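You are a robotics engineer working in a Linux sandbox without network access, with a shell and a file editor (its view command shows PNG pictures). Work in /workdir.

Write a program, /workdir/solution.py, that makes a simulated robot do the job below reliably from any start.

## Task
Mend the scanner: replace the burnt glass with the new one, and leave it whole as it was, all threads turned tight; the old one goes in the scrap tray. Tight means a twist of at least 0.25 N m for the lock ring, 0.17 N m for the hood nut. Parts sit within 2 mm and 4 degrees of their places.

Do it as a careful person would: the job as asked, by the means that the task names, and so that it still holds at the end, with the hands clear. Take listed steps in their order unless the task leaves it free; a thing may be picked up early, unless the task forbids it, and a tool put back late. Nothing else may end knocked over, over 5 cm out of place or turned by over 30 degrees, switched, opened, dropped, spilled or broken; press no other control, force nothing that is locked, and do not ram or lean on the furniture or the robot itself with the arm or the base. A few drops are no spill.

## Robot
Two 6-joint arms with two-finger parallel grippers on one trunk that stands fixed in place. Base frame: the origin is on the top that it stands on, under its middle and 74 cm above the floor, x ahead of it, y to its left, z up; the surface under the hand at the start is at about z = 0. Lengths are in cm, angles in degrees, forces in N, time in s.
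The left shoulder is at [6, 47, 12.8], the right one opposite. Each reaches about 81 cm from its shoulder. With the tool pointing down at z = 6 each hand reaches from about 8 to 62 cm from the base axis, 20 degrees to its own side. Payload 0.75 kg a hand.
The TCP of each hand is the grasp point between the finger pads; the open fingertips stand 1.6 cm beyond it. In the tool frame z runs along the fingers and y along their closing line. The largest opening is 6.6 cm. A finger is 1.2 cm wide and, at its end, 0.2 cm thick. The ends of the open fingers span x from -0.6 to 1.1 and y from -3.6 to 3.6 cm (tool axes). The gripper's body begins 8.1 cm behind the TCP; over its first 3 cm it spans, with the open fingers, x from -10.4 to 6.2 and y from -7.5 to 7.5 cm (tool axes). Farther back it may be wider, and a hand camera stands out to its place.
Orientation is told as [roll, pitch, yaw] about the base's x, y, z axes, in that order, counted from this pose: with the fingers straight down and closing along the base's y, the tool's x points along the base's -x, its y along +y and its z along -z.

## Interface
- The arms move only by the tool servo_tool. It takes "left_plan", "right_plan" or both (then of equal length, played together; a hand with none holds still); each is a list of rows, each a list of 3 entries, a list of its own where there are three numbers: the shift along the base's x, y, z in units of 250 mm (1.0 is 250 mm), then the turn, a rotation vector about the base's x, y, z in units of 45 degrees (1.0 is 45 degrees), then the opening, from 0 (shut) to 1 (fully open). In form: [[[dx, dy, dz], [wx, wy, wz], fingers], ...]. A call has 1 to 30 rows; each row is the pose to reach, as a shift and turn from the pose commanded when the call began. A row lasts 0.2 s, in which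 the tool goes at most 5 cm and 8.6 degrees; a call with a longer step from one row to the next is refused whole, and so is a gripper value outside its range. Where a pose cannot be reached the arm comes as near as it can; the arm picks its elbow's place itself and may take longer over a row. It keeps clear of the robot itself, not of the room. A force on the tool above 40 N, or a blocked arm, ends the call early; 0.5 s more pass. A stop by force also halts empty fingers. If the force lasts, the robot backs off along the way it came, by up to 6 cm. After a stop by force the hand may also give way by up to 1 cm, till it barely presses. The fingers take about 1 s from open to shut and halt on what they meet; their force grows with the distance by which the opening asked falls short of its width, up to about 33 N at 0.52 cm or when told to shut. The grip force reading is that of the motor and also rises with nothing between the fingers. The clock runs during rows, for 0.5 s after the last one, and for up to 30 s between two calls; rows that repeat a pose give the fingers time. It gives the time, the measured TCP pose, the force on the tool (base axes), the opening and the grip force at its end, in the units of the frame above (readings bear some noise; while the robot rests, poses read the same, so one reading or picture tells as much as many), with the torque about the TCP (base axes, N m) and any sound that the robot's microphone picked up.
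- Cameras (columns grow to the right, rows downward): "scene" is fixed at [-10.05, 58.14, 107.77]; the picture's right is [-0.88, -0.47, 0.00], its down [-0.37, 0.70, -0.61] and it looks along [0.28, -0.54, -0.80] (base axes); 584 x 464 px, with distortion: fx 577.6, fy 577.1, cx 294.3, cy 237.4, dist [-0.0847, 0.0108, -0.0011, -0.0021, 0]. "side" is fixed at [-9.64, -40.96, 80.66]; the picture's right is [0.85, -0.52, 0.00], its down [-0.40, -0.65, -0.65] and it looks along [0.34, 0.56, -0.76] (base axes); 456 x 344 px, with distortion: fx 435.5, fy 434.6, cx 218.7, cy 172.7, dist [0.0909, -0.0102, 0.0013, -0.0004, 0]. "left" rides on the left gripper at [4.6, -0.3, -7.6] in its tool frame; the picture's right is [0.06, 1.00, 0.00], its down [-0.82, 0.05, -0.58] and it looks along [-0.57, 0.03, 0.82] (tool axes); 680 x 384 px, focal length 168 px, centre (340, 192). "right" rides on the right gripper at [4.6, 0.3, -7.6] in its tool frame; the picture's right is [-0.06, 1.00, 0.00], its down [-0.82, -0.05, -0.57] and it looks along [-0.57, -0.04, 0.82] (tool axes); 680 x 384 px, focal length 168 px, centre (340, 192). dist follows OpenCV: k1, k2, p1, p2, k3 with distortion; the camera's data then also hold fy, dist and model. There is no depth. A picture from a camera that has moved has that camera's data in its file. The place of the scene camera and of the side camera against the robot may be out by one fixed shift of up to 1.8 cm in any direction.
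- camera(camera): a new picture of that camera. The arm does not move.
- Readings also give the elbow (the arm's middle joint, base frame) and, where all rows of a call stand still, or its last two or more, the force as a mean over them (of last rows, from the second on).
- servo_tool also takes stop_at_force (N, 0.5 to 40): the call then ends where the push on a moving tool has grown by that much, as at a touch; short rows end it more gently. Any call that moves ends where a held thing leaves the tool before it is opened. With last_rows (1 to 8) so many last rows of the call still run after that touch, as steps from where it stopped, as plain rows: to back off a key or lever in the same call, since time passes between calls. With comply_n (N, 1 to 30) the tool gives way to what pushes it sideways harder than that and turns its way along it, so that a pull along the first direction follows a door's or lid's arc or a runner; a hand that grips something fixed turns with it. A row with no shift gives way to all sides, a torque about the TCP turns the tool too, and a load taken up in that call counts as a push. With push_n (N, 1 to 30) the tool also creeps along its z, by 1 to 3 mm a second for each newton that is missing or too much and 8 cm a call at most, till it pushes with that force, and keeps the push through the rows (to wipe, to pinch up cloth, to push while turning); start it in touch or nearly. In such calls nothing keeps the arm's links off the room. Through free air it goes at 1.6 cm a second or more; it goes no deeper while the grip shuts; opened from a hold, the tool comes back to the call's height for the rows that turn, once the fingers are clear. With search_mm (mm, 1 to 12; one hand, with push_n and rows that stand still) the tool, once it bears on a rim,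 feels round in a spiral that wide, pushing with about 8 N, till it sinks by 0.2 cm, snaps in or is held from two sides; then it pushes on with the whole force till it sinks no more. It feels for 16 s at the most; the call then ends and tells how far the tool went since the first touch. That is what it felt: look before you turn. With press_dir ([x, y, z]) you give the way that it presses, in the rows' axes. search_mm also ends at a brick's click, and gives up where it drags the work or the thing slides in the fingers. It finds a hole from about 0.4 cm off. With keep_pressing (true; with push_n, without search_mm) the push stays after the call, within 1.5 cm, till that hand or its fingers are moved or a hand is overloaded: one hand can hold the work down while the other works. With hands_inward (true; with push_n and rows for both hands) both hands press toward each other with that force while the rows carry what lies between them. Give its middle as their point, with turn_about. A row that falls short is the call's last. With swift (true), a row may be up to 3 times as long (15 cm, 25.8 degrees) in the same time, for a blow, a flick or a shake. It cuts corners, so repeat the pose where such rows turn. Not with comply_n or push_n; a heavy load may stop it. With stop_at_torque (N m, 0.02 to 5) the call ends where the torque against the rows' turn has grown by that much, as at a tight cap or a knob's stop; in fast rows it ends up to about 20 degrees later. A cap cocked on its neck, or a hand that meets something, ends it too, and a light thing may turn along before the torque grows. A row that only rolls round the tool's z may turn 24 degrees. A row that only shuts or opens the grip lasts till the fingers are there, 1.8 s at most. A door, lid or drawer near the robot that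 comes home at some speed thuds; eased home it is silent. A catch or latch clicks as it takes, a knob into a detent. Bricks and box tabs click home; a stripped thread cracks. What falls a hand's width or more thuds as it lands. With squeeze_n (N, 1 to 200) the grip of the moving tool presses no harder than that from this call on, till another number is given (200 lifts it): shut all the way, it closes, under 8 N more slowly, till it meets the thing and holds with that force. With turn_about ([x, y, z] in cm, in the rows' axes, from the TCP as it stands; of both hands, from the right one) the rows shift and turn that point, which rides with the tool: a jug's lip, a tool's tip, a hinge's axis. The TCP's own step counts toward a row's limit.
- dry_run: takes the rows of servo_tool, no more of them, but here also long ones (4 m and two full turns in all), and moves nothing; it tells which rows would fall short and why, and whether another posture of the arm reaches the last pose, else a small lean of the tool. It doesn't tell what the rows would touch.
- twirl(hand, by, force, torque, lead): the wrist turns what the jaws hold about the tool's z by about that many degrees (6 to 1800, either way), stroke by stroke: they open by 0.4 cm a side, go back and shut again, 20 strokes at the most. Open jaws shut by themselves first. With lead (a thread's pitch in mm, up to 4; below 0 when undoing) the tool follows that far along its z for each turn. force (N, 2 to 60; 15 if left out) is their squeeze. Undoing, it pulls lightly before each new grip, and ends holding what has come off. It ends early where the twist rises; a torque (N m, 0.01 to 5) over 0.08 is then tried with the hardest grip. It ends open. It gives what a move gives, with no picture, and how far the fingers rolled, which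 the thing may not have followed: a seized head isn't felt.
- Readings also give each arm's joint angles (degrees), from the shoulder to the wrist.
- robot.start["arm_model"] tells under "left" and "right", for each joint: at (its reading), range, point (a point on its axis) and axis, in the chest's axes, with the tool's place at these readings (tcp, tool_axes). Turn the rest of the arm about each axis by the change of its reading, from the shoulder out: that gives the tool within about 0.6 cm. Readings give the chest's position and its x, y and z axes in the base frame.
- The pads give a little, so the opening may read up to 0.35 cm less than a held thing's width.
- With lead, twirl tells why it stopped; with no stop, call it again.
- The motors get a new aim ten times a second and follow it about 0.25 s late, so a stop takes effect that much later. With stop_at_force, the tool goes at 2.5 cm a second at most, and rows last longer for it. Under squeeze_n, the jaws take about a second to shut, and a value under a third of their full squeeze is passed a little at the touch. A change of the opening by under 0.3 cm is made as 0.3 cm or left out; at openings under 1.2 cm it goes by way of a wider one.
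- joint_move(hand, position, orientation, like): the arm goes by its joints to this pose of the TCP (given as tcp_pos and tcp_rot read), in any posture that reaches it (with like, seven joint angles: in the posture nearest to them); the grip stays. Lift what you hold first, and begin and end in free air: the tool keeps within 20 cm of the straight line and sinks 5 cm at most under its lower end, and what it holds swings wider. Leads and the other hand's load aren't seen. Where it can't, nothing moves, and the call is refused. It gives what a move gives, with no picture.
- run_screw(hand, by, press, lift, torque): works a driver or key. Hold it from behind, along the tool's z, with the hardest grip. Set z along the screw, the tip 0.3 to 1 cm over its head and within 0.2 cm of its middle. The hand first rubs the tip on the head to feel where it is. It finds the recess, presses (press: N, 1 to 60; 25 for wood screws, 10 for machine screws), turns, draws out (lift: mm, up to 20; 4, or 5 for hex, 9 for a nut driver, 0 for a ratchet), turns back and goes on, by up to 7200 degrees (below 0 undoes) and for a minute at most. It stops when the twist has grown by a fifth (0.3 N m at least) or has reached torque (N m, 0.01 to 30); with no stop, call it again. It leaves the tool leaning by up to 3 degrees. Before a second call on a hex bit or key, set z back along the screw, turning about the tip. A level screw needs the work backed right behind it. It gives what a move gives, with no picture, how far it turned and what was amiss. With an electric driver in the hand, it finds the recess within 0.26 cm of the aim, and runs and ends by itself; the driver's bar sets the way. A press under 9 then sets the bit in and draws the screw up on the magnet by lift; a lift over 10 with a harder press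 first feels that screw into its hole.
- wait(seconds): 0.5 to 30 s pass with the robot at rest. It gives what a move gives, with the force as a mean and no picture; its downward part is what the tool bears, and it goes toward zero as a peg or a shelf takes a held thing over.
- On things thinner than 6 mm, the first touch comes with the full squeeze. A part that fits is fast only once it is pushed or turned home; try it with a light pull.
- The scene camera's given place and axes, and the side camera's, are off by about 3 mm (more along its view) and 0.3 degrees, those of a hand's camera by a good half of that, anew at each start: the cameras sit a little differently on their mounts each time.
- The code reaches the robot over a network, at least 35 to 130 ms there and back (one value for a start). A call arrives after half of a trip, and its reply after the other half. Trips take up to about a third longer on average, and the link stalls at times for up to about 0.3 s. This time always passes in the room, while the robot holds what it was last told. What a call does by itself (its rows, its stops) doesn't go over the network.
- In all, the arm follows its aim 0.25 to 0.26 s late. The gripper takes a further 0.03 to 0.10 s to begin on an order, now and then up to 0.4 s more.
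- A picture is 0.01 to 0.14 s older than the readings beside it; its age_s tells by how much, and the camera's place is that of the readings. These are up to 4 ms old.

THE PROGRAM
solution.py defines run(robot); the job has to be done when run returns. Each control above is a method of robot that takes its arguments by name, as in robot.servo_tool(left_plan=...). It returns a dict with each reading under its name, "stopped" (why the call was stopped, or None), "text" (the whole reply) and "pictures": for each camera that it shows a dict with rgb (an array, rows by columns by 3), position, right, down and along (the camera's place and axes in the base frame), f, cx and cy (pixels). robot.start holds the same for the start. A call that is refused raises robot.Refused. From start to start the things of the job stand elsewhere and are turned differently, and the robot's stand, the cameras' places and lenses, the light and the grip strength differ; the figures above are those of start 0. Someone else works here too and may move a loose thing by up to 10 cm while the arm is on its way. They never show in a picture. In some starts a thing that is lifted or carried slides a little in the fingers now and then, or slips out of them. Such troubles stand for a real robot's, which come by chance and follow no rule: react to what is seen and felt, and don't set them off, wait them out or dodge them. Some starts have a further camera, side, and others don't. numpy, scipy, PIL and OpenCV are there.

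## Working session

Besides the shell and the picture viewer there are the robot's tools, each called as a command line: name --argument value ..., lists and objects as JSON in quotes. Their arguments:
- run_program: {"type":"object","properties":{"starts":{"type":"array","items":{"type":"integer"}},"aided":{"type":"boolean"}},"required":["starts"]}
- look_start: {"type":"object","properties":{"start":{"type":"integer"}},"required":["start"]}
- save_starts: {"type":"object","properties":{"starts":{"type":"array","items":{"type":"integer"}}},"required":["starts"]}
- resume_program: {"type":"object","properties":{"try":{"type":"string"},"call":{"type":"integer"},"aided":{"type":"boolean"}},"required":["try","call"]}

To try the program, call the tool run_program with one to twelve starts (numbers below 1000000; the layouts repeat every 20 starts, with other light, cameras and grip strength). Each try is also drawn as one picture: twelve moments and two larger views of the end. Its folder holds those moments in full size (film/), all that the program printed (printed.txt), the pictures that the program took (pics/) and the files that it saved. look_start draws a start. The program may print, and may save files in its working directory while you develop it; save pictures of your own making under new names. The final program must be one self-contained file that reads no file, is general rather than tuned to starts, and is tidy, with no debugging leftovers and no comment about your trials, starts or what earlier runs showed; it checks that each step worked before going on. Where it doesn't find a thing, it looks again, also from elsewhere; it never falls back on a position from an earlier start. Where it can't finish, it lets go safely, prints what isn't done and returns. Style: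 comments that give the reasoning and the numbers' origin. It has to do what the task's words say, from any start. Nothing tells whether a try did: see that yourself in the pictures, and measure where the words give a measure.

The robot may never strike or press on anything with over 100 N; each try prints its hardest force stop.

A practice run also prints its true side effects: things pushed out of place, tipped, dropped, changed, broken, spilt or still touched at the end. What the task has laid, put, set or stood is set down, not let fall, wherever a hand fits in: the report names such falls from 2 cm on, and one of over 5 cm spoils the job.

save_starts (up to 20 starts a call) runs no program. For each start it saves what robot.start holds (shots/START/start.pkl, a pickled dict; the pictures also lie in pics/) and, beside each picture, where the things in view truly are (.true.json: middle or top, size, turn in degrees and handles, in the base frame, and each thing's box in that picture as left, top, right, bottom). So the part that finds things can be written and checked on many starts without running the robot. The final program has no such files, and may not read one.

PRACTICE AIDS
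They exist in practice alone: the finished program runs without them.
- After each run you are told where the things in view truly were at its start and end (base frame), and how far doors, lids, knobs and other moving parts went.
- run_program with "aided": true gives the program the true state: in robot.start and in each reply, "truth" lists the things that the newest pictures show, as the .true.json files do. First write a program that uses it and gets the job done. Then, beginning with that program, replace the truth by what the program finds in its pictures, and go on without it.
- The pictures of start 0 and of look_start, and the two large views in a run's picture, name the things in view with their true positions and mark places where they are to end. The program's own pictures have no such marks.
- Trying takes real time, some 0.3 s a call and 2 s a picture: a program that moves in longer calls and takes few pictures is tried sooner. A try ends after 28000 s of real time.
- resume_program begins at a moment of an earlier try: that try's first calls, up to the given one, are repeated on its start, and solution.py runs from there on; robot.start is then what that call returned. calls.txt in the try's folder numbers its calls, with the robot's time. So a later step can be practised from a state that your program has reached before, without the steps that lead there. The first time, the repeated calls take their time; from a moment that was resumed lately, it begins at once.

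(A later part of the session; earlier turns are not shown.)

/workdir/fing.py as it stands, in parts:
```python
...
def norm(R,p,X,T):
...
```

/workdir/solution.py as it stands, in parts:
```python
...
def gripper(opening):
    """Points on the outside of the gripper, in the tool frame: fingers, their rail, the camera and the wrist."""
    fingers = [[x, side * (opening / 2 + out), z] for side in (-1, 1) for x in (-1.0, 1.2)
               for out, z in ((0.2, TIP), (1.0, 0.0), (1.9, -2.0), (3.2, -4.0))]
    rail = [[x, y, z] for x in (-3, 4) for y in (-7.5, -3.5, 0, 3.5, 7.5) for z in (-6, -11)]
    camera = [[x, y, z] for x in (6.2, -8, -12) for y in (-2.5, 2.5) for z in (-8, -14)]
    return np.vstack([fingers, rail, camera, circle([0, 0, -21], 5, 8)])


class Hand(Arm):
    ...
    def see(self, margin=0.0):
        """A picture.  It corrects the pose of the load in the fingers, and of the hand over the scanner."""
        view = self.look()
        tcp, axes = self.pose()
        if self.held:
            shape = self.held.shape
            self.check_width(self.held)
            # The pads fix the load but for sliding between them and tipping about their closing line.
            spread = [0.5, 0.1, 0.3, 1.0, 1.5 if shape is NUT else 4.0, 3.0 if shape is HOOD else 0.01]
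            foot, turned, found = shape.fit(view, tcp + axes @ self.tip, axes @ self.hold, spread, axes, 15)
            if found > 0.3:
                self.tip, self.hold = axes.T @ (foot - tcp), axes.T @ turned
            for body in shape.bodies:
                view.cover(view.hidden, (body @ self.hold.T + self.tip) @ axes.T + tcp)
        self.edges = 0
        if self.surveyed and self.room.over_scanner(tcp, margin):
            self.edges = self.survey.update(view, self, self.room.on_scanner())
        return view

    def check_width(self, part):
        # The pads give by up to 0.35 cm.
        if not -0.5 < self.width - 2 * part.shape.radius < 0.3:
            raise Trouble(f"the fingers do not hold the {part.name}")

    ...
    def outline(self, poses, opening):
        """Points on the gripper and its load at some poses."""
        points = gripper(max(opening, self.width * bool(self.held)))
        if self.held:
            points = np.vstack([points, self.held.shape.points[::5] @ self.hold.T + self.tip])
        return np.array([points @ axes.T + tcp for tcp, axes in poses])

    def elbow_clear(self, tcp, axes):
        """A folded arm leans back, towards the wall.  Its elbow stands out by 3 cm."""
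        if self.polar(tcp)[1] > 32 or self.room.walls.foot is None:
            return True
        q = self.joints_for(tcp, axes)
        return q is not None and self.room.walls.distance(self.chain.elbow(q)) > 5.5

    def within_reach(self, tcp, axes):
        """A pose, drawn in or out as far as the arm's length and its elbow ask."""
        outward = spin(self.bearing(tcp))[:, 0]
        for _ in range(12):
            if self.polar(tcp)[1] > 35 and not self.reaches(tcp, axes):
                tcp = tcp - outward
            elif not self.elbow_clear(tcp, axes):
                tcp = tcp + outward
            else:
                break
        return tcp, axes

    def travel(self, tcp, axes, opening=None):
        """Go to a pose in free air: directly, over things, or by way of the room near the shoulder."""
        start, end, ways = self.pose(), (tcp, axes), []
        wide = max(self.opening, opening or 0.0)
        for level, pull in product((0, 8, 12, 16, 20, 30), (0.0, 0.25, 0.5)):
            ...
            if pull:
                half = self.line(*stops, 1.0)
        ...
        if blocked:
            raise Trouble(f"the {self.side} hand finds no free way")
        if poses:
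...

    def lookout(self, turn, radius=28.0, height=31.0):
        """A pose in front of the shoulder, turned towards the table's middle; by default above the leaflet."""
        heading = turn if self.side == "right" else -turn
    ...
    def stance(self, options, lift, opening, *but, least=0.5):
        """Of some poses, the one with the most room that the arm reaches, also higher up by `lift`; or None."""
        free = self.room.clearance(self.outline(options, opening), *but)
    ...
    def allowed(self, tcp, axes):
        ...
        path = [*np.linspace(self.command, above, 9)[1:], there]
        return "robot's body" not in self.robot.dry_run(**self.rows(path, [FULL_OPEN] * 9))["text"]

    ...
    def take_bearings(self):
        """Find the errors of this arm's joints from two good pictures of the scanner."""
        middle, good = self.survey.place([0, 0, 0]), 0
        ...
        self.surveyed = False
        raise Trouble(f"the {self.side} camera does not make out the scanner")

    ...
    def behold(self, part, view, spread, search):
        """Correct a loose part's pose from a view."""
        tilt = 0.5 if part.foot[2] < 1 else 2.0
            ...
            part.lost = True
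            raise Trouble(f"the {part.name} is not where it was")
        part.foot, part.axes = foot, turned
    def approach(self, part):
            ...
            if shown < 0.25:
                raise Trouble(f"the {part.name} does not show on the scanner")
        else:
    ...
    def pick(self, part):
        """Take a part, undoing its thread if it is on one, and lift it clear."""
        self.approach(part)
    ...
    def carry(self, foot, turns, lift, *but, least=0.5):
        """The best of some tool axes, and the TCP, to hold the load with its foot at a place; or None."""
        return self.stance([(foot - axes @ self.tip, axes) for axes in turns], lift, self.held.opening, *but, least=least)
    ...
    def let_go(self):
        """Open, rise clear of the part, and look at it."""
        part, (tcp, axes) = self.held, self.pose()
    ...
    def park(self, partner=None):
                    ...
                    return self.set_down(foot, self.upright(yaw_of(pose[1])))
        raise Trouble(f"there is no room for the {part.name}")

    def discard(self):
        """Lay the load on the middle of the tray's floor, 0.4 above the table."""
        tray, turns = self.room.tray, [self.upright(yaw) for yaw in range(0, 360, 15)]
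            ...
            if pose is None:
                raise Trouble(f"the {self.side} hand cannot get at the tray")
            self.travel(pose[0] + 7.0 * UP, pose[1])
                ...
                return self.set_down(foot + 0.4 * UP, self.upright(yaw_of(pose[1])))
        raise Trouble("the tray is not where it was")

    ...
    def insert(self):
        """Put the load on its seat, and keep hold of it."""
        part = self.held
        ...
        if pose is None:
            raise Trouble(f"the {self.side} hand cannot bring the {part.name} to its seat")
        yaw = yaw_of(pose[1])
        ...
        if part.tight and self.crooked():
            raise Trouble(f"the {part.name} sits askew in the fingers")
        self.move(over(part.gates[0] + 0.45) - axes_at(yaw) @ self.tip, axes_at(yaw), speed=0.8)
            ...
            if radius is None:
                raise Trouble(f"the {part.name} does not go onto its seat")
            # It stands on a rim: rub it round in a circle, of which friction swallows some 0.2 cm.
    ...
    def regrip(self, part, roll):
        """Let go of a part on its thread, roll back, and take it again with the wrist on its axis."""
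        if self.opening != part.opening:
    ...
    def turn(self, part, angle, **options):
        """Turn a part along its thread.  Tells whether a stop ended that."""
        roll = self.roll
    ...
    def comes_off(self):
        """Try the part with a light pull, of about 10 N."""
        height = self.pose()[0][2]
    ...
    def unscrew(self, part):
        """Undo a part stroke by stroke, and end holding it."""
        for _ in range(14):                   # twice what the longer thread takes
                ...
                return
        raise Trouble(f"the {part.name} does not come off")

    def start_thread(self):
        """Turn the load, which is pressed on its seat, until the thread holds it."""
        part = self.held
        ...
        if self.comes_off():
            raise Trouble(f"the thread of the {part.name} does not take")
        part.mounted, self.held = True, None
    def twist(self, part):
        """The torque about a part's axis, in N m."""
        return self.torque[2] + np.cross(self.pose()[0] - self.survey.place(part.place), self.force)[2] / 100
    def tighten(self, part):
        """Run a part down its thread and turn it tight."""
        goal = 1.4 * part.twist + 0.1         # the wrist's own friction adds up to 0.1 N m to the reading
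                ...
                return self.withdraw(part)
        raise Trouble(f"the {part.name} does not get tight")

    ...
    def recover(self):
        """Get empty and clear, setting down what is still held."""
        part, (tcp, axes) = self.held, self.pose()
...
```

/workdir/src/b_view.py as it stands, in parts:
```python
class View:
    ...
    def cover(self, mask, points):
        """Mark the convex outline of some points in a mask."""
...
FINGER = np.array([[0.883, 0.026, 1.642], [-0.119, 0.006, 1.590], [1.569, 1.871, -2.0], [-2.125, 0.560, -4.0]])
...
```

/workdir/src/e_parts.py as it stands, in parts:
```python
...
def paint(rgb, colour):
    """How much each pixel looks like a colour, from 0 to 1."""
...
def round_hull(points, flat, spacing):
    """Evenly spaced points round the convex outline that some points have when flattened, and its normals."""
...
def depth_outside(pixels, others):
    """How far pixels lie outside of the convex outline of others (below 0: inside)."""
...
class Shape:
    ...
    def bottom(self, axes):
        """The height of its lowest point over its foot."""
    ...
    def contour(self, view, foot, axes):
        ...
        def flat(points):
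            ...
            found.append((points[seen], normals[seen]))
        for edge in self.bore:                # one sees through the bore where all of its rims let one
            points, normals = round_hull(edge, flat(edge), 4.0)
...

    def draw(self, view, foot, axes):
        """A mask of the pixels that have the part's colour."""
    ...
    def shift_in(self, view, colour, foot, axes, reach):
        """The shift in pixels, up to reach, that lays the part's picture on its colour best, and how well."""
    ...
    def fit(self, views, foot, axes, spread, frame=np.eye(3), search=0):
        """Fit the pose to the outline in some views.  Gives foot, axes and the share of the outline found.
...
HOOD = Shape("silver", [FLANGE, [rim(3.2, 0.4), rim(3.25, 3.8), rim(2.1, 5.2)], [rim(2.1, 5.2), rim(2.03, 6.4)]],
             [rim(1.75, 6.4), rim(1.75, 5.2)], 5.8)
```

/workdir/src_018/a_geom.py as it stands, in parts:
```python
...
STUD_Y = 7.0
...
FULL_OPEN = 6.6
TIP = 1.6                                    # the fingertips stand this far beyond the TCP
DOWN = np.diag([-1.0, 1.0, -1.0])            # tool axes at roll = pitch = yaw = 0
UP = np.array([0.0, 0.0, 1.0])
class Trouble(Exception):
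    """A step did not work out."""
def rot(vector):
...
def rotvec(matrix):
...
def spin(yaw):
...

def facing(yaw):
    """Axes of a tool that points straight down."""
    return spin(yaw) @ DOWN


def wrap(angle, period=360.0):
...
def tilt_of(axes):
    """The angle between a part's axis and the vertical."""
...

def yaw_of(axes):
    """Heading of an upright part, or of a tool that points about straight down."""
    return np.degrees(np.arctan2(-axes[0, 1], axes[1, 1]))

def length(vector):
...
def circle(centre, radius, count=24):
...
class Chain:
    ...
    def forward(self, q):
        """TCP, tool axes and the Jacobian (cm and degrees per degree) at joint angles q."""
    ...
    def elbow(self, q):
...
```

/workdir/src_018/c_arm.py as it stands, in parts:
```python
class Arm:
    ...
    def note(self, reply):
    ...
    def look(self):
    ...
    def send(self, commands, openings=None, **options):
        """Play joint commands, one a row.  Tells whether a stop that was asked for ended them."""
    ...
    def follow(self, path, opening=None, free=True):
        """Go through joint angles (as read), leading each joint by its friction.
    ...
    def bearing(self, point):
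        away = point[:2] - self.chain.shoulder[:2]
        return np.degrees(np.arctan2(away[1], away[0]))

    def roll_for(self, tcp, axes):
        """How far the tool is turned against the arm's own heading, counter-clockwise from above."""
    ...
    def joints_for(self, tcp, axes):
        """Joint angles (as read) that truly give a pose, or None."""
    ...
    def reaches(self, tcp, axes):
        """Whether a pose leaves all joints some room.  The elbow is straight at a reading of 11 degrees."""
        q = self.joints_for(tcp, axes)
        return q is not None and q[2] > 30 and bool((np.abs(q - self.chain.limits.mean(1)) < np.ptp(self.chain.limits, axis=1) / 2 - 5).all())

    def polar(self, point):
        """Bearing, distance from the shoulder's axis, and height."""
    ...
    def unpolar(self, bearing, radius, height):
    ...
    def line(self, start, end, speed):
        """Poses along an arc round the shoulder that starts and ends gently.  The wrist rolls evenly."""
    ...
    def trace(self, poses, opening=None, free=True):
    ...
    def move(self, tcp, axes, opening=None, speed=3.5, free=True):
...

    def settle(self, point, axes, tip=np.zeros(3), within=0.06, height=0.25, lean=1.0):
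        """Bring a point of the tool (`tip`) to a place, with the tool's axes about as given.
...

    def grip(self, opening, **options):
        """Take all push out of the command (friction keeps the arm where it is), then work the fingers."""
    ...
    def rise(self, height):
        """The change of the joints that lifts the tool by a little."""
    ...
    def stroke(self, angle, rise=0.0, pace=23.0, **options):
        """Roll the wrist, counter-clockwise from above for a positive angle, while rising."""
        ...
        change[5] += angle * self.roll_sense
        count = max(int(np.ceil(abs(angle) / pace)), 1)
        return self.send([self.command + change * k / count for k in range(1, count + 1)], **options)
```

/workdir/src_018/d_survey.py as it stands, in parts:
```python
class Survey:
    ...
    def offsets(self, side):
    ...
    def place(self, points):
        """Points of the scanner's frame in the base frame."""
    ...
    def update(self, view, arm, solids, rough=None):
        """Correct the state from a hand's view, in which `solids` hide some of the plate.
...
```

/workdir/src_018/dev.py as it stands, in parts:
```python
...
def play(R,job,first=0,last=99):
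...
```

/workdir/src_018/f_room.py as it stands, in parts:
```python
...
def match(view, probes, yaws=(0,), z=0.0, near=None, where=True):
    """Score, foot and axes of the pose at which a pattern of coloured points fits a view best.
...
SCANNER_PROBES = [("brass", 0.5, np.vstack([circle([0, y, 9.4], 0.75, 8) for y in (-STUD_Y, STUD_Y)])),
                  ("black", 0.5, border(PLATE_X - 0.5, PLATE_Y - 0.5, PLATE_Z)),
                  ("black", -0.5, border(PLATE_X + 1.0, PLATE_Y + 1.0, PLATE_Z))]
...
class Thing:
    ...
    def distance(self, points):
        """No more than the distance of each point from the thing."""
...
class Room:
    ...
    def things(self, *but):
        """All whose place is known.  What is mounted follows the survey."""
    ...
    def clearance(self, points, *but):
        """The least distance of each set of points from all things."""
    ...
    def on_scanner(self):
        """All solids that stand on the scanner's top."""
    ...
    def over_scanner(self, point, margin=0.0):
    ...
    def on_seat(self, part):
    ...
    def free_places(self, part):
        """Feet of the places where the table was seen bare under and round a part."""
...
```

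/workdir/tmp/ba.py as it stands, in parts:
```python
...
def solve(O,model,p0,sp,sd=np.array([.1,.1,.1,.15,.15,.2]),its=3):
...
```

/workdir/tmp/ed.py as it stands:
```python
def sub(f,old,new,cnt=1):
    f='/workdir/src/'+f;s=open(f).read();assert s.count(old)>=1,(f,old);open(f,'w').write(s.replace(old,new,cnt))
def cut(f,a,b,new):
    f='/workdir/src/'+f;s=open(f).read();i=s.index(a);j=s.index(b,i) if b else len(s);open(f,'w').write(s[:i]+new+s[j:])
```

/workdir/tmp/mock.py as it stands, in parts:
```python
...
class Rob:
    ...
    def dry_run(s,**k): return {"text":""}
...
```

```bash
cd /workdir; python3 - <<'E'
import sys;sys.path.insert(0,'tmp')
from ed import *
sub('a_geom.py','''def facing(yaw):
    """Axes of a tool that points straight down."""
    return spin(yaw) @ DOWN
''','''def facing(yaw, lean=0.0):
    """Axes of a tool that points down, leaning about its closing line (above 0: camera up)."""
    return spin(yaw) @ DOWN @ rot([0.0, lean, 0.0])


def lean_for(axis):
    """The lean at which an axis, given in the tool frame, points up."""
    return np.degrees(np.arctan2(axis[0], -axis[2]))


def aligning(axis, goal):
    """The least turn that takes one direction to another."""
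    normal = np.cross(axis, goal)
    return rot(normal / (length(normal) + 1e-9) * np.degrees(np.arctan2(length(normal), axis @ goal)))
''')
sub('a_geom.py','''def yaw_of(axes):
    """Heading of an upright part, or of a tool that points about straight down."""
''','''def heading_of(vector):
    return np.degrees(np.arctan2(vector[1], vector[0]))


def yaw_of(axes):
    """Heading of a part or a tool whose y axis is about level."""
''')
sub('c_arm.py','''        away = point[:2] - self.chain.shoulder[:2]
        return np.degrees(np.arctan2(away[1], away[0]))
''','''        return heading_of(point - self.chain.shoulder)
''')
cut('c_arm.py','        q = self.joints_for(tcp, axes)\n        return q is not None and q[2] > 30','    def polar','''        q, (low, high) = self.joints_for(tcp, axes), self.chain.limits.T
        return q is not None and q[2] > 30 and q[4] > 20 and bool(((low + 5 < q) & (q < high - 5)).all())

''')
cut('c_arm.py','    def settle(','    def grip(','''    def miss(self, point, axes, tip):
        """How far a point of the tool (`tip`) and its axes are from their aim, and the joints' effect on both."""
        tcp, now_axes, jacobian = self.chain.forward(self.q + self.survey.offsets(self.side))
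        lever = now_axes @ tip
        jacobian[:3] += np.radians(np.cross(jacobian[3:].T, lever)).T
        return np.r_[point - tcp - lever, rotvec(axes @ now_axes.T)], jacobian

    def settle(self, point, axes, tip=np.zeros(3), within=0.07, height=0.25):
        """Bring a point of the tool to a place, with the tool's axes within a degree.

        The big joints stick and then jump by a millimetre, so the last correction is left
        to the wrist, at the price of a slight lean."""
        scale, stress = 1 / np.array([within, within, height, 1.0, 1.0, 0.8]), np.array([5, 5, 1, 1, 1, 1])
        for _ in range(5):
            error, jacobian = self.miss(point, axes, tip)
            error *= scale
            if np.abs(error).max() < 1:
                return
            for joints in ([3, 4, 5], [0, 3, 4, 5], [1, 2, 3, 4, 5], [0, 1, 2, 3, 4, 5]):
                effect = jacobian[:, joints] * scale[:, None]
                step = np.zeros(6)
                step[joints] = np.linalg.lstsq(effect * stress[:, None], error * stress, rcond=None)[0]
                if np.abs(error - effect @ step[joints]).max() < 0.8:
                    break
            self.follow([self.q + step * k for k in np.linspace(0, 1, 2 + int(np.abs(step).max() / 2))[1:]])

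    def lower(self, point, axes, tip):
        """Lower a point of the tool in small steps until it is at a place, or rests on something (then True).

        The big joints keep their direction, and so their friction; the wrist alone steers."""
        aim, lag, calm, steered = self.command - self.sag - self.load, 0.0, None, False
        error, jacobian = self.miss(point, axes, tip)
        while (gap := -error[2]) > 0.15:
            steered = length(error[:2]) > 0.12 and not steered    # far off the line: steer first
            step = 0.0 if steered else 0.3
            aim = aim + self.rise(-step)
            aim[3:] += 0.8 * np.linalg.solve(jacobian[[0, 1, 5], 3:], np.clip(error[[0, 1, 5]], [-0.25, -0.25, -1], [0.25, 0.25, 1]))
            self.follow([aim], free=False)
            error, jacobian = self.miss(point, axes, tip)
            sunk = gap + error[2]
            lag += step - sunk
            calm = calm or max(self.force[2], 2.0)
            # The arm is a spring of some 25 N a centimetre, so this lag is a push of about 10 N.
            if step and (lag > 0.38 and sunk < 0.13 or self.force[2] > calm + 6):
                return True
        return False

''')
cut('c_arm.py','        count = max(int(np.ceil(abs(angle) / pace))',None,'''
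        def rows(pace):
            return [self.command + change * share for share in np.linspace(0, 1, 2 + int(abs(angle) / pace))[1:]]

        try:
            return self.send(rows(pace), **options)
        except self.robot.Refused:            # only a pure roll may go faster than 8.6 degrees a row
            return self.send(rows(8.0), **options)
''')
cut('e_parts.py','        for edge in self.bore:                # one sees','    def draw','''        # Of the bore only the nearest rim is sharp, where one sees past it and through the others.
        edge = self.bore[0 if (view.position - foot) @ axes[:, 2] > self.waist else -1]
        points, normals = round_hull(edge, flat(edge), 4.0)
        seen = np.max([depth_outside(flat(points), flat(other)) for other in self.bore], 0) < 0.1
        found.append((points[seen], -normals[seen]))
        return [np.vstack(column) for column in zip(*found)]

''')
E
cat > src/g_hand.py <<'E'


PITCH = 0.1                                   # both threads rise by a millimetre a turn
LEANS = (-52.0, 38.0)                         # farther, and the camera or the gripper's back nears the table
PAD = 0.35                                    # the middle of a fingertip, along the tool's x
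SQUARE, RIGHTING, ANY = "square", "righting", "any"    # ways to take a part; see Hand.grasp


def gripper(opening):
    """Points on the outside of the gripper, in the tool frame: fingers, their rail, the camera and the wrist."""
    fingers = [[x, side * (opening / 2 + out), z] for side in (-1, 1)
               for out, z, span in ((0.2, TIP, (-0.2, 1.0)), (1.0, 0.0, (-0.8, 1.2)), (1.9, -2.0, (-1.5, 1.6)), (3.2, -4.0, (-2.2, 2.0)))
               for x in span]
    rail = [[x, y, z] for x in (-3, 4) for y in (-7.5, -3.5, 0, 3.5, 7.5) for z in (-6, -11)]
    body = [[x, y, z] for x, z in ((6.2, -8), (6.2, -14), (-7, -8), (-10.4, -8), (-12, -14)) for y in (-2.5, 2.5)]
    return np.vstack([fingers, rail, body, circle([0, 0, -21], 5, 8)])


def fingertip_height(tcp, axes):
    return tcp[2] + (FINGER[:2] @ axes[2]).min()


class Rover(Arm):
    """An arm that sees, and finds its way between things."""

    def __init__(self, robot, side, room):
        super().__init__(robot, side, room.survey)
        self.room = room
        self.held = None                      # the part in the fingers,
        self.tip = self.hold = None           # its foot and axes in the tool frame,
        self.taken = None                     # and what they were when it last came to rest there
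        self.surveyed = False
        self.edges = 0                        # how many edges of the scanner the last picture showed

    def measure(self, part, view, foot, turned, spread, search, frame=np.eye(3)):
        """Fit a part's pose to a view.  Seated parts come out 0.08 cm too far towards the camera's side."""
        bias = 0.08 * self.pose()[1][:, 0]
        spread = np.r_[spread, 3.0 if part.shape is HOOD else 0.01]
        foot, turned, found = part.shape.fit([view], foot + bias, turned, spread, frame, search)
        return foot - bias, turned, found

    def see(self, margin=0.0):
        """A picture.  It corrects the pose of the load in the fingers, and of the hand over the scanner."""
        view = self.look()
        tcp, axes = self.pose()
        if self.held:
            self.see_load(view, tcp, axes)
            for body in self.held.shape.bodies:
                view.cover(view.hidden, (body @ self.hold.T + self.tip) @ axes.T + tcp)
        self.edges = 0
        if self.surveyed and self.room.over_scanner(tcp, margin):
            self.edges = self.survey.update(view, self, self.room.on_scanner())
        return view

    def see_load(self, view, tcp, axes):
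        """The pads fix the load but for sliding between them and tipping about their closing line.

        One picture tells depth and tilt poorly, so it is trusted with them only when the load has moved."""
        self.check_width(self.held)
        for moved, spread in ((False, [0.12, 0.05, 0.2, 0.5, 1.5]), (True, [0.5, 0.1, 0.5, 1.0, 8.0])):
            tip, hold = self.taken
            foot, turned, found = self.measure(self.held, view, tcp + axes @ tip, axes @ hold, spread, 15, axes)
            if found > 0.3:
                self.tip, self.hold = axes.T @ (foot - tcp), axes.T @ turned
                if moved:
                    self.taken = self.tip, self.hold
            if found > 0.6 and length(self.tip - tip) < 0.4:
                return
        if found <= 0.3:
            raise Trouble(f"the {self.held.name} does not show in the fingers")

    def check_width(self, part):
        if not self.spans(part):
            raise Trouble(f"the fingers do not hold the {part.name}")

    def spans(self, part):
        """Whether the opening suits a part.  The pads give by up to 0.35 cm."""
        return -0.5 < self.width - 2 * part.shape.radius < 0.3

    def foot(self):
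        tcp, axes = self.pose()
        return tcp + axes @ self.tip

    def outline(self, poses, opening):
        """Points on the gripper and its load at some poses."""
        points = gripper(max(opening, self.width * bool(self.held)))
        if self.held:
            points = np.vstack([points, self.held.shape.points[::5] @ self.hold.T + self.tip])
        return np.array([points @ axes.T + tcp for tcp, axes in poses])

    def elbow_clear(self, tcp, axes):
        """A folded arm leans back, towards the wall.  Its elbow stands out by 3 cm."""
        if self.polar(tcp - 20 * axes[:, 2])[1] > 32 or self.room.walls.foot is None:
            return True
        q = self.joints_for(tcp, axes)
        return q is not None and self.room.walls.distance(self.chain.elbow(q)) > 5.5

    def within_reach(self, tcp, axes):
        """A pose, drawn in or out as far as the arm's length and its elbow ask."""
        outward = spin(self.bearing(tcp))[:, 0]
        for _ in range(12):
            if self.polar(tcp)[1] > 35 and not self.reaches(tcp, axes):
                tcp = tcp - outward
            elif not self.elbow_clear(tcp, axes):
                tcp = tcp + outward
            else:
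                break
        return tcp, axes

    def near_itself(self, tcp):
        return self.polar(tcp)[1] < 25 or length(tcp[:2]) < 20

    def permitted(self, poses):
        """Near its own stand and mast, the robot has the last word on where the hand may go."""
        path = [self.joints_for(*pose) for pose in poses[::-1][::1 + len(poses) // 28][::-1]]
        if any(q is None for q in path):
            return False
        return "robot's body" not in self.robot.dry_run(**self.rows(path, [self.opening] * len(path)))["text"]

    def allowed(self, tcp, axes):
        """Whether the robot lets the hand be at a pose, asked by a way that keeps off the mast."""
        if not self.near_itself(tcp):
            return True
        here = self.pose()
        aside = [self.unpolar(self.bearing(at), 28.0, 22.0) for at in (here[0], tcp)]
        stops = [here, (aside[0], here[1]), (aside[1], axes), self.within_reach(tcp + 10 * UP, axes), (tcp, axes)]
        return self.permitted([pose for leg in zip(stops, stops[1:]) for pose in self.line(*leg, 4.0)])

    def route(self, start, end, level, pull):
        """Poses from one to another, rising to a level and bowing towards the shoulder; or None."""
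        stops = [self.within_reach(np.r_[at[:2], level], turned) if level > at[2] else (at, turned) for at, turned in (start, end)]
        if pull:
            half = self.line(*stops, 1.0)
            at, turned = half[len(half) // 2]
            stops.insert(1, self.within_reach(self.unpolar(*self.polar(at) * [1, 1 - pull, 1]), turned))
        if any(self.joints_for(*stop) is None for stop in stops):
            return None
        legs = [(a, b) for a, b in zip([start] + stops, stops + [end]) if length(a[0] - b[0]) + length(a[1] - b[1]) > 1e-6]
        return [start] + [pose for leg in legs for pose in self.line(*leg, 3.0)]

    def travel(self, tcp, axes, opening=None):
        """Go to a pose in free air, by the lowest way that has room."""
        start, wide, ways = self.pose(), max(self.opening, opening or 0.0), []
        for level, pull in product((0, 8, 12, 16, 20, 30), (0.0, 0.25, -0.2, 0.5)):
            poses = self.route(start, (tcp, axes), level, pull)
            if poses is None:
                continue
            free = self.room.clearance(self.outline(poses, wide))
            run = np.r_[0, np.cumsum([length(b[0] - a[0]) for a, b in zip(poses, poses[1:])])]
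            # The ends may lie close to things; from there on the gap has to grow to 2.5 cm.
            lack = np.max(np.minimum(2.5, np.minimum(free[0] + 0.3 * run, free[-1] + 0.3 * (run[-1] - run))) - free)
            if free.min() >= min(0.5, free[0], free[-1]) and all(self.elbow_clear(*pose) for pose in poses[3::2]):
                ways.append((lack + 0.01 * run[-1], poses[1:]))
                if lack < 0.05:
                    if self.go(ways.pop()[1], opening):
                        return
        if not any(self.go(poses, opening) for _, poses in sorted(ways, key=lambda way: way[0])):
            raise Trouble(f"the {self.side} hand finds no free way")

    def go(self, poses, opening):
        """Follow some poses, unless the robot objects."""
        if any(self.near_itself(tcp) for tcp, _ in poses) and not self.permitted(poses):
            return False
        if poses:
            self.trace(poses, opening)
        return True

    def lookout(self, turn, radius=28.0, height=31.0):
        """A pose in front of the shoulder, turned towards the table's middle; by default above the leaflet."""
        heading = turn if self.side == "right" else -turn
        return self.unpolar(heading, radius, height), facing(heading)

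    def rest(self):
        if length(self.pose()[0] - self.lookout(10)[0]) > 3:
            self.travel(*self.lookout(10))

    def stance(self, options, lift, opening, *but, least=0.5):
        """Of some poses, the one with the most room that the arm reaches, also higher up by `lift`; or None."""
        if not options:
            return None
        lifted = [(tcp + lift * UP, axes) for tcp, axes in options]
        free = np.minimum(*(self.room.clearance(self.outline(poses, opening), *but) for poses in (options, lifted)))
        merit = [min(gap, 2.5) - abs(self.roll_for(*pose)) / 200 - tilt_of(-pose[1]) / 20 for gap, pose in zip(free, options)]
        for k in np.argsort(merit)[::-1]:
            if (free[k] > least and self.reaches(*options[k]) and self.reaches(*lifted[k])
                    and self.elbow_clear(*lifted[k]) and self.allowed(*options[k])):
                return options[k]
        return None

    def take_bearings(self):
        """Find the errors of this arm's joints from two good pictures of the scanner."""
        middle, good = self.survey.place([0, 0, 0]), 0
        end = min(self.survey.place([[0, -STUD_Y, 0], [0, STUD_Y, 0]]), key=lambda end: length(end - self.chain.shoulder))
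        for share, height, turn in ((0.7, 18, 45), (0.7, 17, -45), (1.0, 17, 0), (0.5, 19, 70), (0.5, 19, -70), (1.1, 20, 20)):
            pose = self.within_reach(middle + share * (end - middle) + height * UP, facing(heading_of(middle - end) + turn))
            if not self.allowed(*pose):
                continue
            self.travel(*pose)
            if self.surveyed:
                self.see(margin=10.0)
            else:
                view = self.look()
                score, foot, axes = match(view, SCANNER_PROBES[1:], self.survey.state[2] + np.arange(-12, 13, 2), near=middle)
                self.edges = self.survey.update(view, self, self.room.on_scanner(), (foot, axes)) if score > 0.15 else 0
            self.surveyed |= self.edges >= 3
            good += self.edges >= 3
            if good == 2:
                return
        self.surveyed = False
        raise Trouble(f"the {self.side} camera does not make out the scanner")

    def viewpoints(self, middle):
        """Up to three poses, as close as there is room for, that show a place from well apart."""
        chosen = []
        for height, back in ((8, 0), (8, 6), (13, 0), (13, 7), (18, 10)):
            options = [(middle + facing(yaw) @ [back, 0, -height], facing(yaw)) for yaw in range(0, 360, 30)]
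            while len(chosen) < 3:
                options = [(tcp, axes) for tcp, axes in options
                           if all(length(tcp - at + (axes - turned) @ self.mount[0]) > 6 for at, turned in chosen)]
                pose = self.stance(options, 0.0, FULL_OPEN, least=2.0)
                if pose is None:
                    break
                chosen.append(pose)
        return sorted(chosen, key=lambda pose: self.roll_for(*pose))


class Hand(Rover):
    """An arm that takes, puts and screws parts."""

    # Taking

    def headings(self, part, foot, turned):
        """The headings at which the fingers may close on a part."""
        if 12 < tilt_of(turned) < 168:        # across its axis
            return heading_of(turned[:, 2]) + np.array([0, 180])
        if part.grasp:
            return [yaw_of(turned) + part.grasp[0]]
        if self.room.on_seat(part, foot):     # along a diagonal, from the outside, the camera sees the most edges
            return [self.survey.state[2] + yaw for yaw in (-135, -45, 45, 135) if yaw * part.seat[1] <= 0]
        return range(0, 360, 15)

    @staticmethod
    def bite(part, foot, turned, yaw, lean):
        """The pose that has a part's waist between the fingertips."""
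        axes, shape = facing(yaw, lean), part.shape
        waist = foot + shape.waist * turned[:, 2]
        if abs(lean) <= 10 and tilt_of(turned) < 12:    # a thread has to lie on the wrist's axis
            return waist - axes @ [0 if part.tight else PAD, 0, part.grip - shape.waist], axes
        tcp = waist - axes @ [PAD, 0, TIP - 0.6]
        return tcp + max(foot[2] + shape.bottom(turned) + 0.15 - fingertip_height(tcp, axes), 0) * UP, axes

    def grasp(self, part, foot, turned, way=SQUARE):
        """The best pose to take a part that is at a pose, or None.

        A SQUARE grip can put it on its seat.  A RIGHTING one leans towards its top, so
        that leaning back turns it up by as much as a right angle.  ANY will at least move it."""
        options = []
        for yaw in self.headings(part, foot, turned):
            along = lean_for(facing(yaw).T @ turned[:, 2])
            if way == SQUARE and tilt_of(turned) < 12:
                # Leaning makes the arm longer, which the tall hood may need.
                leans = [part.grasp[1]] if part.grasp else [0, -10, 10] if part.shape is HOOD else [0]
            elif way == RIGHTING and tilt_of(turned) >= 12:
                leans = LEANS if tilt_of(turned) >= 168 else [np.clip(-along, *LEANS)]
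            else:
                leans = [0, -15, 15, -30, 30, -45] if way == ANY else []
            options += [self.bite(part, foot, turned, yaw, lean) for lean in leans]
        return self.stance(options, self.lift_for(part, foot), part.opening, part, *self.room.bed(part, foot),
                           least=0.15 if way == ANY else 0.5)

    def lift_for(self, part, foot):
        return max(part.gates[0] + 1.0 - foot[2], 2.0) if self.room.on_seat(part, foot) else 2.3

    def behold(self, part, view, spread, search):
        """Correct a loose part's pose from a view."""
        tilt = 0.5 if part.foot[2] < 1 and tilt_of(part.axes) < 3 else 2.0
        foot, turned, found = self.measure(part, view, part.foot, part.axes, [spread, spread, 0.2, tilt, tilt], search)
        if found < 0.45 or part.shape.overlap(view, foot, turned) < 0.6:
            part.lost = part.dropped = True
            raise Trouble(f"the {part.name} is not where it was")
        part.foot, part.axes = foot, turned

    def approach(self, part, pose):
        """Bring the open fingers round a part, to a pose that is corrected by what the camera sees."""
        (tcp, axes), lean = pose, lean_for(pose[1][2])
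        clear = part.solids_top() - fingertip_height(tcp, axes)    # this much higher, the fingertips are level with its top

        def corrected():
            self.room.things()
            yaw = min(self.headings(part, part.foot, part.axes), key=lambda yaw: abs(wrap(yaw - yaw_of(axes))))
            return self.bite(part, part.foot, part.axes, yaw, round(lean))

        self.travel(tcp + (clear + (1.5 if self.room.over_scanner(part.foot) else 3.5)) * UP, axes, part.opening)
        view = self.see()
        if part.mounted:
            self.room.things()
            if part.shape.shift_in(view, view.paint(part.shape.colour), part.foot, part.axes, 8)[1] < 0.25:
                part.mounted, part.lost, part.dropped = False, True, True
                raise Trouble(f"the {part.name} does not show on the scanner")
        else:
            self.behold(part, view, 2.0, 45)
            if length(corrected()[0] - tcp) > 2.0:
                raise Trouble(f"the {part.name} has moved")
            tcp, axes = corrected()
            self.move(tcp + (clear + 0.8) * UP, axes, speed=1.5)
            self.settle(tcp + (clear + 0.8) * UP, axes, within=0.15)
            self.behold(part, self.see(), 0.5, 12)
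        tcp, axes = corrected()
        self.move(tcp, axes, speed=1.0)
        self.settle(tcp, axes, height=0.15)

    def pick(self, part, pose):
        """Take a part, undoing its thread if it is on one, and lift it clear."""
        self.approach(part, pose)
        if part.tight and self.room.on_thread(part):
            self.unscrew(part)
        else:
            self.grip(0.0, squeeze_n=part.squeeze)
        self.check_width(part)
        tcp, axes = self.pose()
        if part.shape is HOOD and part.mounted:           # it has to go back the way it came
            part.grasp = yaw_of(pose[1]) - yaw_of(part.axes), round(lean_for(pose[1][2]))
        # The pads centre the part and turn its axis across their closing line.
        hold = axes.T @ part.axes
        waist = axes.T @ (part.foot - tcp) + part.shape.waist * hold[:, 2]
        hold = aligning(hold[:, 2], hold[:, 2] * [1, 0, 1]) @ hold
        self.tip, self.hold = self.taken = waist * [1, 0, 1] - part.shape.waist * hold[:, 2], hold
        lift, self.held, part.mounted, part.foot = self.lift_for(part, part.foot), part, False, None
        self.move(tcp + lift * UP, axes, speed=0.8, free=False)
        self.see()

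    def square(self):
        """Whether the load can go on its seat as it is held.  A thread must not wobble as the wrist rolls."""
        if self.held.tight:
            return length(self.tip[:2]) < 0.25 and abs(lean_for(self.hold[:, 2])) < 3.5
        return abs(lean_for(self.hold[:, 2])) < 15

    # Carrying

    def carry(self, foot, turns, lift, *but, least=0.5):
        """The best of some tool axes, and the TCP, to hold the load with its foot at a place; or None."""
        return self.stance([(foot - axes @ self.tip, axes) for axes in turns], lift, self.held.opening, *but, least=least)

    def ferry(self, tcp, axes):
        """Carry the load to a pose.  It goes down or up right beside the scanner, and is low for the rest of the way."""
        ends = sorted([self.pose(), (tcp, axes)], key=lambda pose: pose[0][2])
        (low, _), (high, turned) = ends
        if self.room.over_scanner(high, 1.0) and not self.room.over_scanner(low, 1.0):
            height = 2.3 - (turned @ self.tip)[2] - self.held.shape.bottom(turned @ self.hold)
            spots = np.vstack([circle([*high[:2], height], radius) for radius in range(7, 18, 2)])
            cost = 3 * np.linalg.norm((spots - high)[:, :2], axis=1) + np.linalg.norm((spots - low)[:, :2], axis=1)
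            free = self.room.clearance(self.outline([(spot, turned) for spot in spots], self.opening))
            for k in np.argsort(cost):
                if cost[k] > 3 * length((high - low)[:2]) - 3:
                    break
                if free[k] > 2.5 and self.stance([(spots[k], turned)], high[2] - height, self.opening):
                    self.travel(spots[k], turned)
                    break
        self.travel(tcp, axes)

    # Putting

    def let_go(self):
        """Open, rise clear of the part, and look at it."""
        part, turned = self.held, self.pose()[1] @ self.hold
        part.foot, part.axes, self.held = self.foot(), turned, None
        part.dropped = tilt_of(turned) > 15   # laid on its side, it may roll
        if not part.dropped:
            part.axes = aligning(turned[:, 2], UP) @ turned
        self.withdraw(part)
        if not part.dropped:
            self.behold(part, self.see(), 0.4, 12)

    def withdraw(self, part):
        self.grip(part.opening)
        tcp, axes = self.pose()
        self.room.things()
        self.move(tcp + (part.solids_top() - fingertip_height(tcp, axes) + 1.2) * UP, axes, speed=1.0)

    def laying(self, yaws=range(0, 360, 15)):
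        """Tool axes that set the load down upright or, if that takes too much lean, on its side or head."""
        upright = lean_for(self.hold[:, 2])
        leans = upright - np.sign(upright) * np.array([0, 90, 180])
        lean = next(np.clip(lean, *LEANS) for lean in leans if LEANS[0] - 8 < lean < LEANS[1] + 8)
        return [facing(yaw, lean) for yaw in yaws]

    def set_down(self, spot, yaw):
        axes = self.laying([yaw])[0]
        foot = spot - self.held.shape.bottom(axes @ self.hold) * UP
        self.move(foot + 0.9 * UP - axes @ self.tip, axes, speed=1.5)
        if not self.lower(foot - 1.2 * UP, axes, self.tip) or self.foot()[2] > foot[2] + 0.8:
            raise Trouble(f"the {self.held.name} does not come to rest")
        self.let_go()

    def park(self, partner=None):
        """Set the load down on the nearest free spot of the table from which a hand can take it further."""
        part, turns, taker = self.held, self.laying(), partner or self
        lying = tilt_of(turns[0] @ self.hold) > 45
        spots = self.room.free_places(part)
        away = np.array([np.linalg.norm((spots - hand.chain.shoulder)[:, :2], axis=1) for hand in (self, taker)])
        # A short way is best, but an arm that is nearly stretched or folded moves poorly, and at the mast it is cramped.
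        cost = (np.linalg.norm(spots - self.foot(), axis=1) + 2 * np.maximum(np.abs(away - 36) - 12, 0).sum(0)
                + 2 * np.maximum(-spots[:, 0], 0) + 2 * np.maximum(20 - np.linalg.norm(spots, axis=1), 0))
        spots = spots[[k for k in np.argsort(cost) if 19 < away[:, k].min() and away[:, k].max() < 58]]
        gaps = self.room.clearance(spots[:, None] + UP) - part.shape.radius
        for least in (3.5, 2.5, 1.5):
            for spot in spots[gaps > least]:
                foot = spot - part.shape.bottom(turns[0] @ self.hold) * UP
                pose = self.carry(foot, turns, 4.0, least=least)
                if pose and taker.grasp(part, foot, pose[1] @ self.hold, RIGHTING if lying else SQUARE):
                    self.ferry(pose[0] + 2.3 * UP, pose[1])
                    self.see()
                    return self.set_down(spot, yaw_of(pose[1]))
        raise Trouble(f"there is no room for the {part.name}")

    def discard(self):
        """Lay the load on the middle of the tray's floor, 0.4 above the table."""
        tray = self.room.tray
        for _ in range(4):
            pose = self.carry(tray.foot + 0.4 * UP, self.laying(), 5.0, tray)
            if pose is None:
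                raise Trouble(f"the {self.side} hand cannot get at the tray")
            self.ferry(pose[0] + 5.0 * UP, pose[1])
            score, foot, axes = self.room.spot(tray, self.see())
            tray.lost = score < 0.35
            if tray.lost:
                break
            moved, tray.foot, tray.axes = length(foot - tray.foot), foot, axes
            if moved < 1.2:
                return self.set_down(foot + 0.4 * UP, yaw_of(pose[1]))
        raise Trouble("the tray is not where it was")

    def insert(self):
        """Put the load on its seat, and keep hold of it."""
        part, seat = self.held, self.survey.place(self.held.seat)

        def axes_at(yaw):
            if part.shape is HOOD:
                return self.survey.axes @ self.hold.T
            return facing(yaw, 0.0 if part.tight else lean_for(self.hold[:, 2]))

        lift = part.gates[0] + 1.2 - part.seat[2]
        pose = self.carry(seat, [axes_at(yaw) for yaw in self.headings(part, seat, self.survey.axes)], lift,
                          *self.room.bed(part, seat))
        if pose is None:
            raise Trouble(f"the {self.side} hand cannot bring the {part.name} to its seat")
        yaw = yaw_of(pose[1])
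        self.ferry(pose[0] + lift * UP, pose[1])
        self.see()
        self.settle(self.survey.place(part.seat) + lift * UP, axes_at(yaw), self.tip, within=0.15, height=0.4)
        # The fits have about 0.1 cm of play.  After a landing on a rim, the next aim lies a little to one side.
        for aside in [np.zeros(3)] * 2 + [*circle([0, 0, 0], 0.09, 3), *-circle([0, 0, 0], 0.15, 3)]:
            if not self.square():
                raise Trouble(f"the {part.name} sits askew in the fingers")
            # Only a thread needs a push to start.
            for height in [gate + 0.45 for gate in part.gates] + [part.seat[2] - (0.8 if part.tight else 0.1)]:
                if self.foot()[2] > height + 0.15:
                    rests = self.lower(self.survey.place([*part.seat[:2], height]) + aside, axes_at(yaw), self.tip)
                    self.see()
                    if rests:
                        break
            if self.foot()[2] < part.seat[2] + (0.2 if part.tight else 0.28) and tilt_of(self.pose()[1] @ self.hold) < 6:
                return
            self.move(self.pose()[0] + 0.9 * UP, axes_at(yaw), speed=0.8, free=False)
        raise Trouble(f"the {part.name} does not go onto its seat")

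    # Threads

    def regrip(self, part, roll):
        """Let go of a part on its thread, roll back, and take it again with the wrist on its axis."""
        if self.opening != part.opening:
            self.grip(part.opening)
        self.stroke(roll - self.roll)
        self.settle(self.survey.place(part.place) + part.grip * UP, facing(yaw_of(self.pose()[1])), within=0.08, height=0.2)
        self.grip(0.0, squeeze_n=part.squeeze)
        self.check_width(part)

    def turn(self, part, angle, **options):
        """Turn a part along its thread.  Tells whether a stop ended that."""
        roll = self.roll
        stopped = self.stroke(angle, PITCH * angle / 360, **options)
        part.place[2] = np.clip(part.place[2] + PITCH * (self.roll - roll) / 360, part.tight, part.seat[2])
        return stopped

    def comes_off(self):
        """Try the part with a light pull, of about 10 N."""
        height = self.pose()[0][2]
        self.follow([self.q + self.rise(0.4)], free=False)
        return self.pose()[0][2] > height + 0.17

    def unscrew(self, part):
        """Undo a part stroke by stroke, and end holding it."""
        for _ in range(14):                   # twice what the longer thread takes
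            self.regrip(part, -self.ROLL)
            self.turn(part, 2 * self.ROLL)
            if self.comes_off():
                part.foot, part.axes = self.pose()[0] - part.grip * UP, np.eye(3)
                return
        raise Trouble(f"the {part.name} does not come off")

    def start_thread(self):
        """Turn the load, which is pressed on its seat, until the thread holds it."""
        part = self.held
        part.place[2] = part.seat[2]
        self.turn(part, -self.ROLL - self.roll, pace=15.0)
        if self.comes_off():
            raise Trouble(f"the thread of the {part.name} does not take")
        part.mounted, self.held = True, None

    def twist(self, part):
        """The torque about a part's axis, in N m."""
        return self.torque[2] + np.cross(self.pose()[0] - self.survey.place(part.place), self.force)[2] / 100

    def tighten(self, part):
        """Run a part down its thread and turn it tight."""
        goal = 1.4 * part.twist + 0.1         # the wrist's own friction adds up to 0.1 N m to the reading
        snug = False
        for _ in range(14):
            self.regrip(part, self.ROLL)
            if not snug:
                snug = self.turn(part, -2 * self.ROLL + 30, pace=12.0, stop_at_torque=0.1)
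            while snug and self.twist(part) < goal and self.roll > -self.ROLL - 5:
                self.turn(part, -4.0 if self.twist(part) > 0.15 else -12.0)
            if self.twist(part) >= goal:
                return self.withdraw(part)
        raise Trouble(f"the {part.name} does not get tight")

    # After a mishap

    def recover(self):
        """Get empty and clear, setting down what is still held."""
        part = self.held
        if part:
            self.note(self.robot.wait(seconds=1.0))       # emptied fingers take a second to shut
        tcp, axes = self.pose()
        if part and self.spans(part):
            foot = self.foot()
            caught = part.tight and self.room.on_seat(part, foot) and foot[2] < part.gates[-1] + 0.3 and not self.comes_off()
            if not caught:
                if foot[2] < 2 or self.room.over_scanner(foot) and foot[2] < part.gates[0] + 0.8:
                    self.move(tcp + self.lift_for(part, foot) * UP, axes, speed=0.8, free=False)
                return self.park()
            part.mounted, self.held = True, None
        elif part:
            part.foot, part.lost, part.dropped, self.held = self.foot(), True, True, None
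            if not self.room.over_scanner(part.foot):
                part.foot[2] = 0.0
        if self.opening < 1:
            self.grip(min(self.width + 1.5, FULL_OPEN))
        if tcp[2] < 16:
            self.move(tcp + min(4.0, 16 - tcp[2]) * UP, axes, speed=1.0)
E
```

```text
(no output)
```

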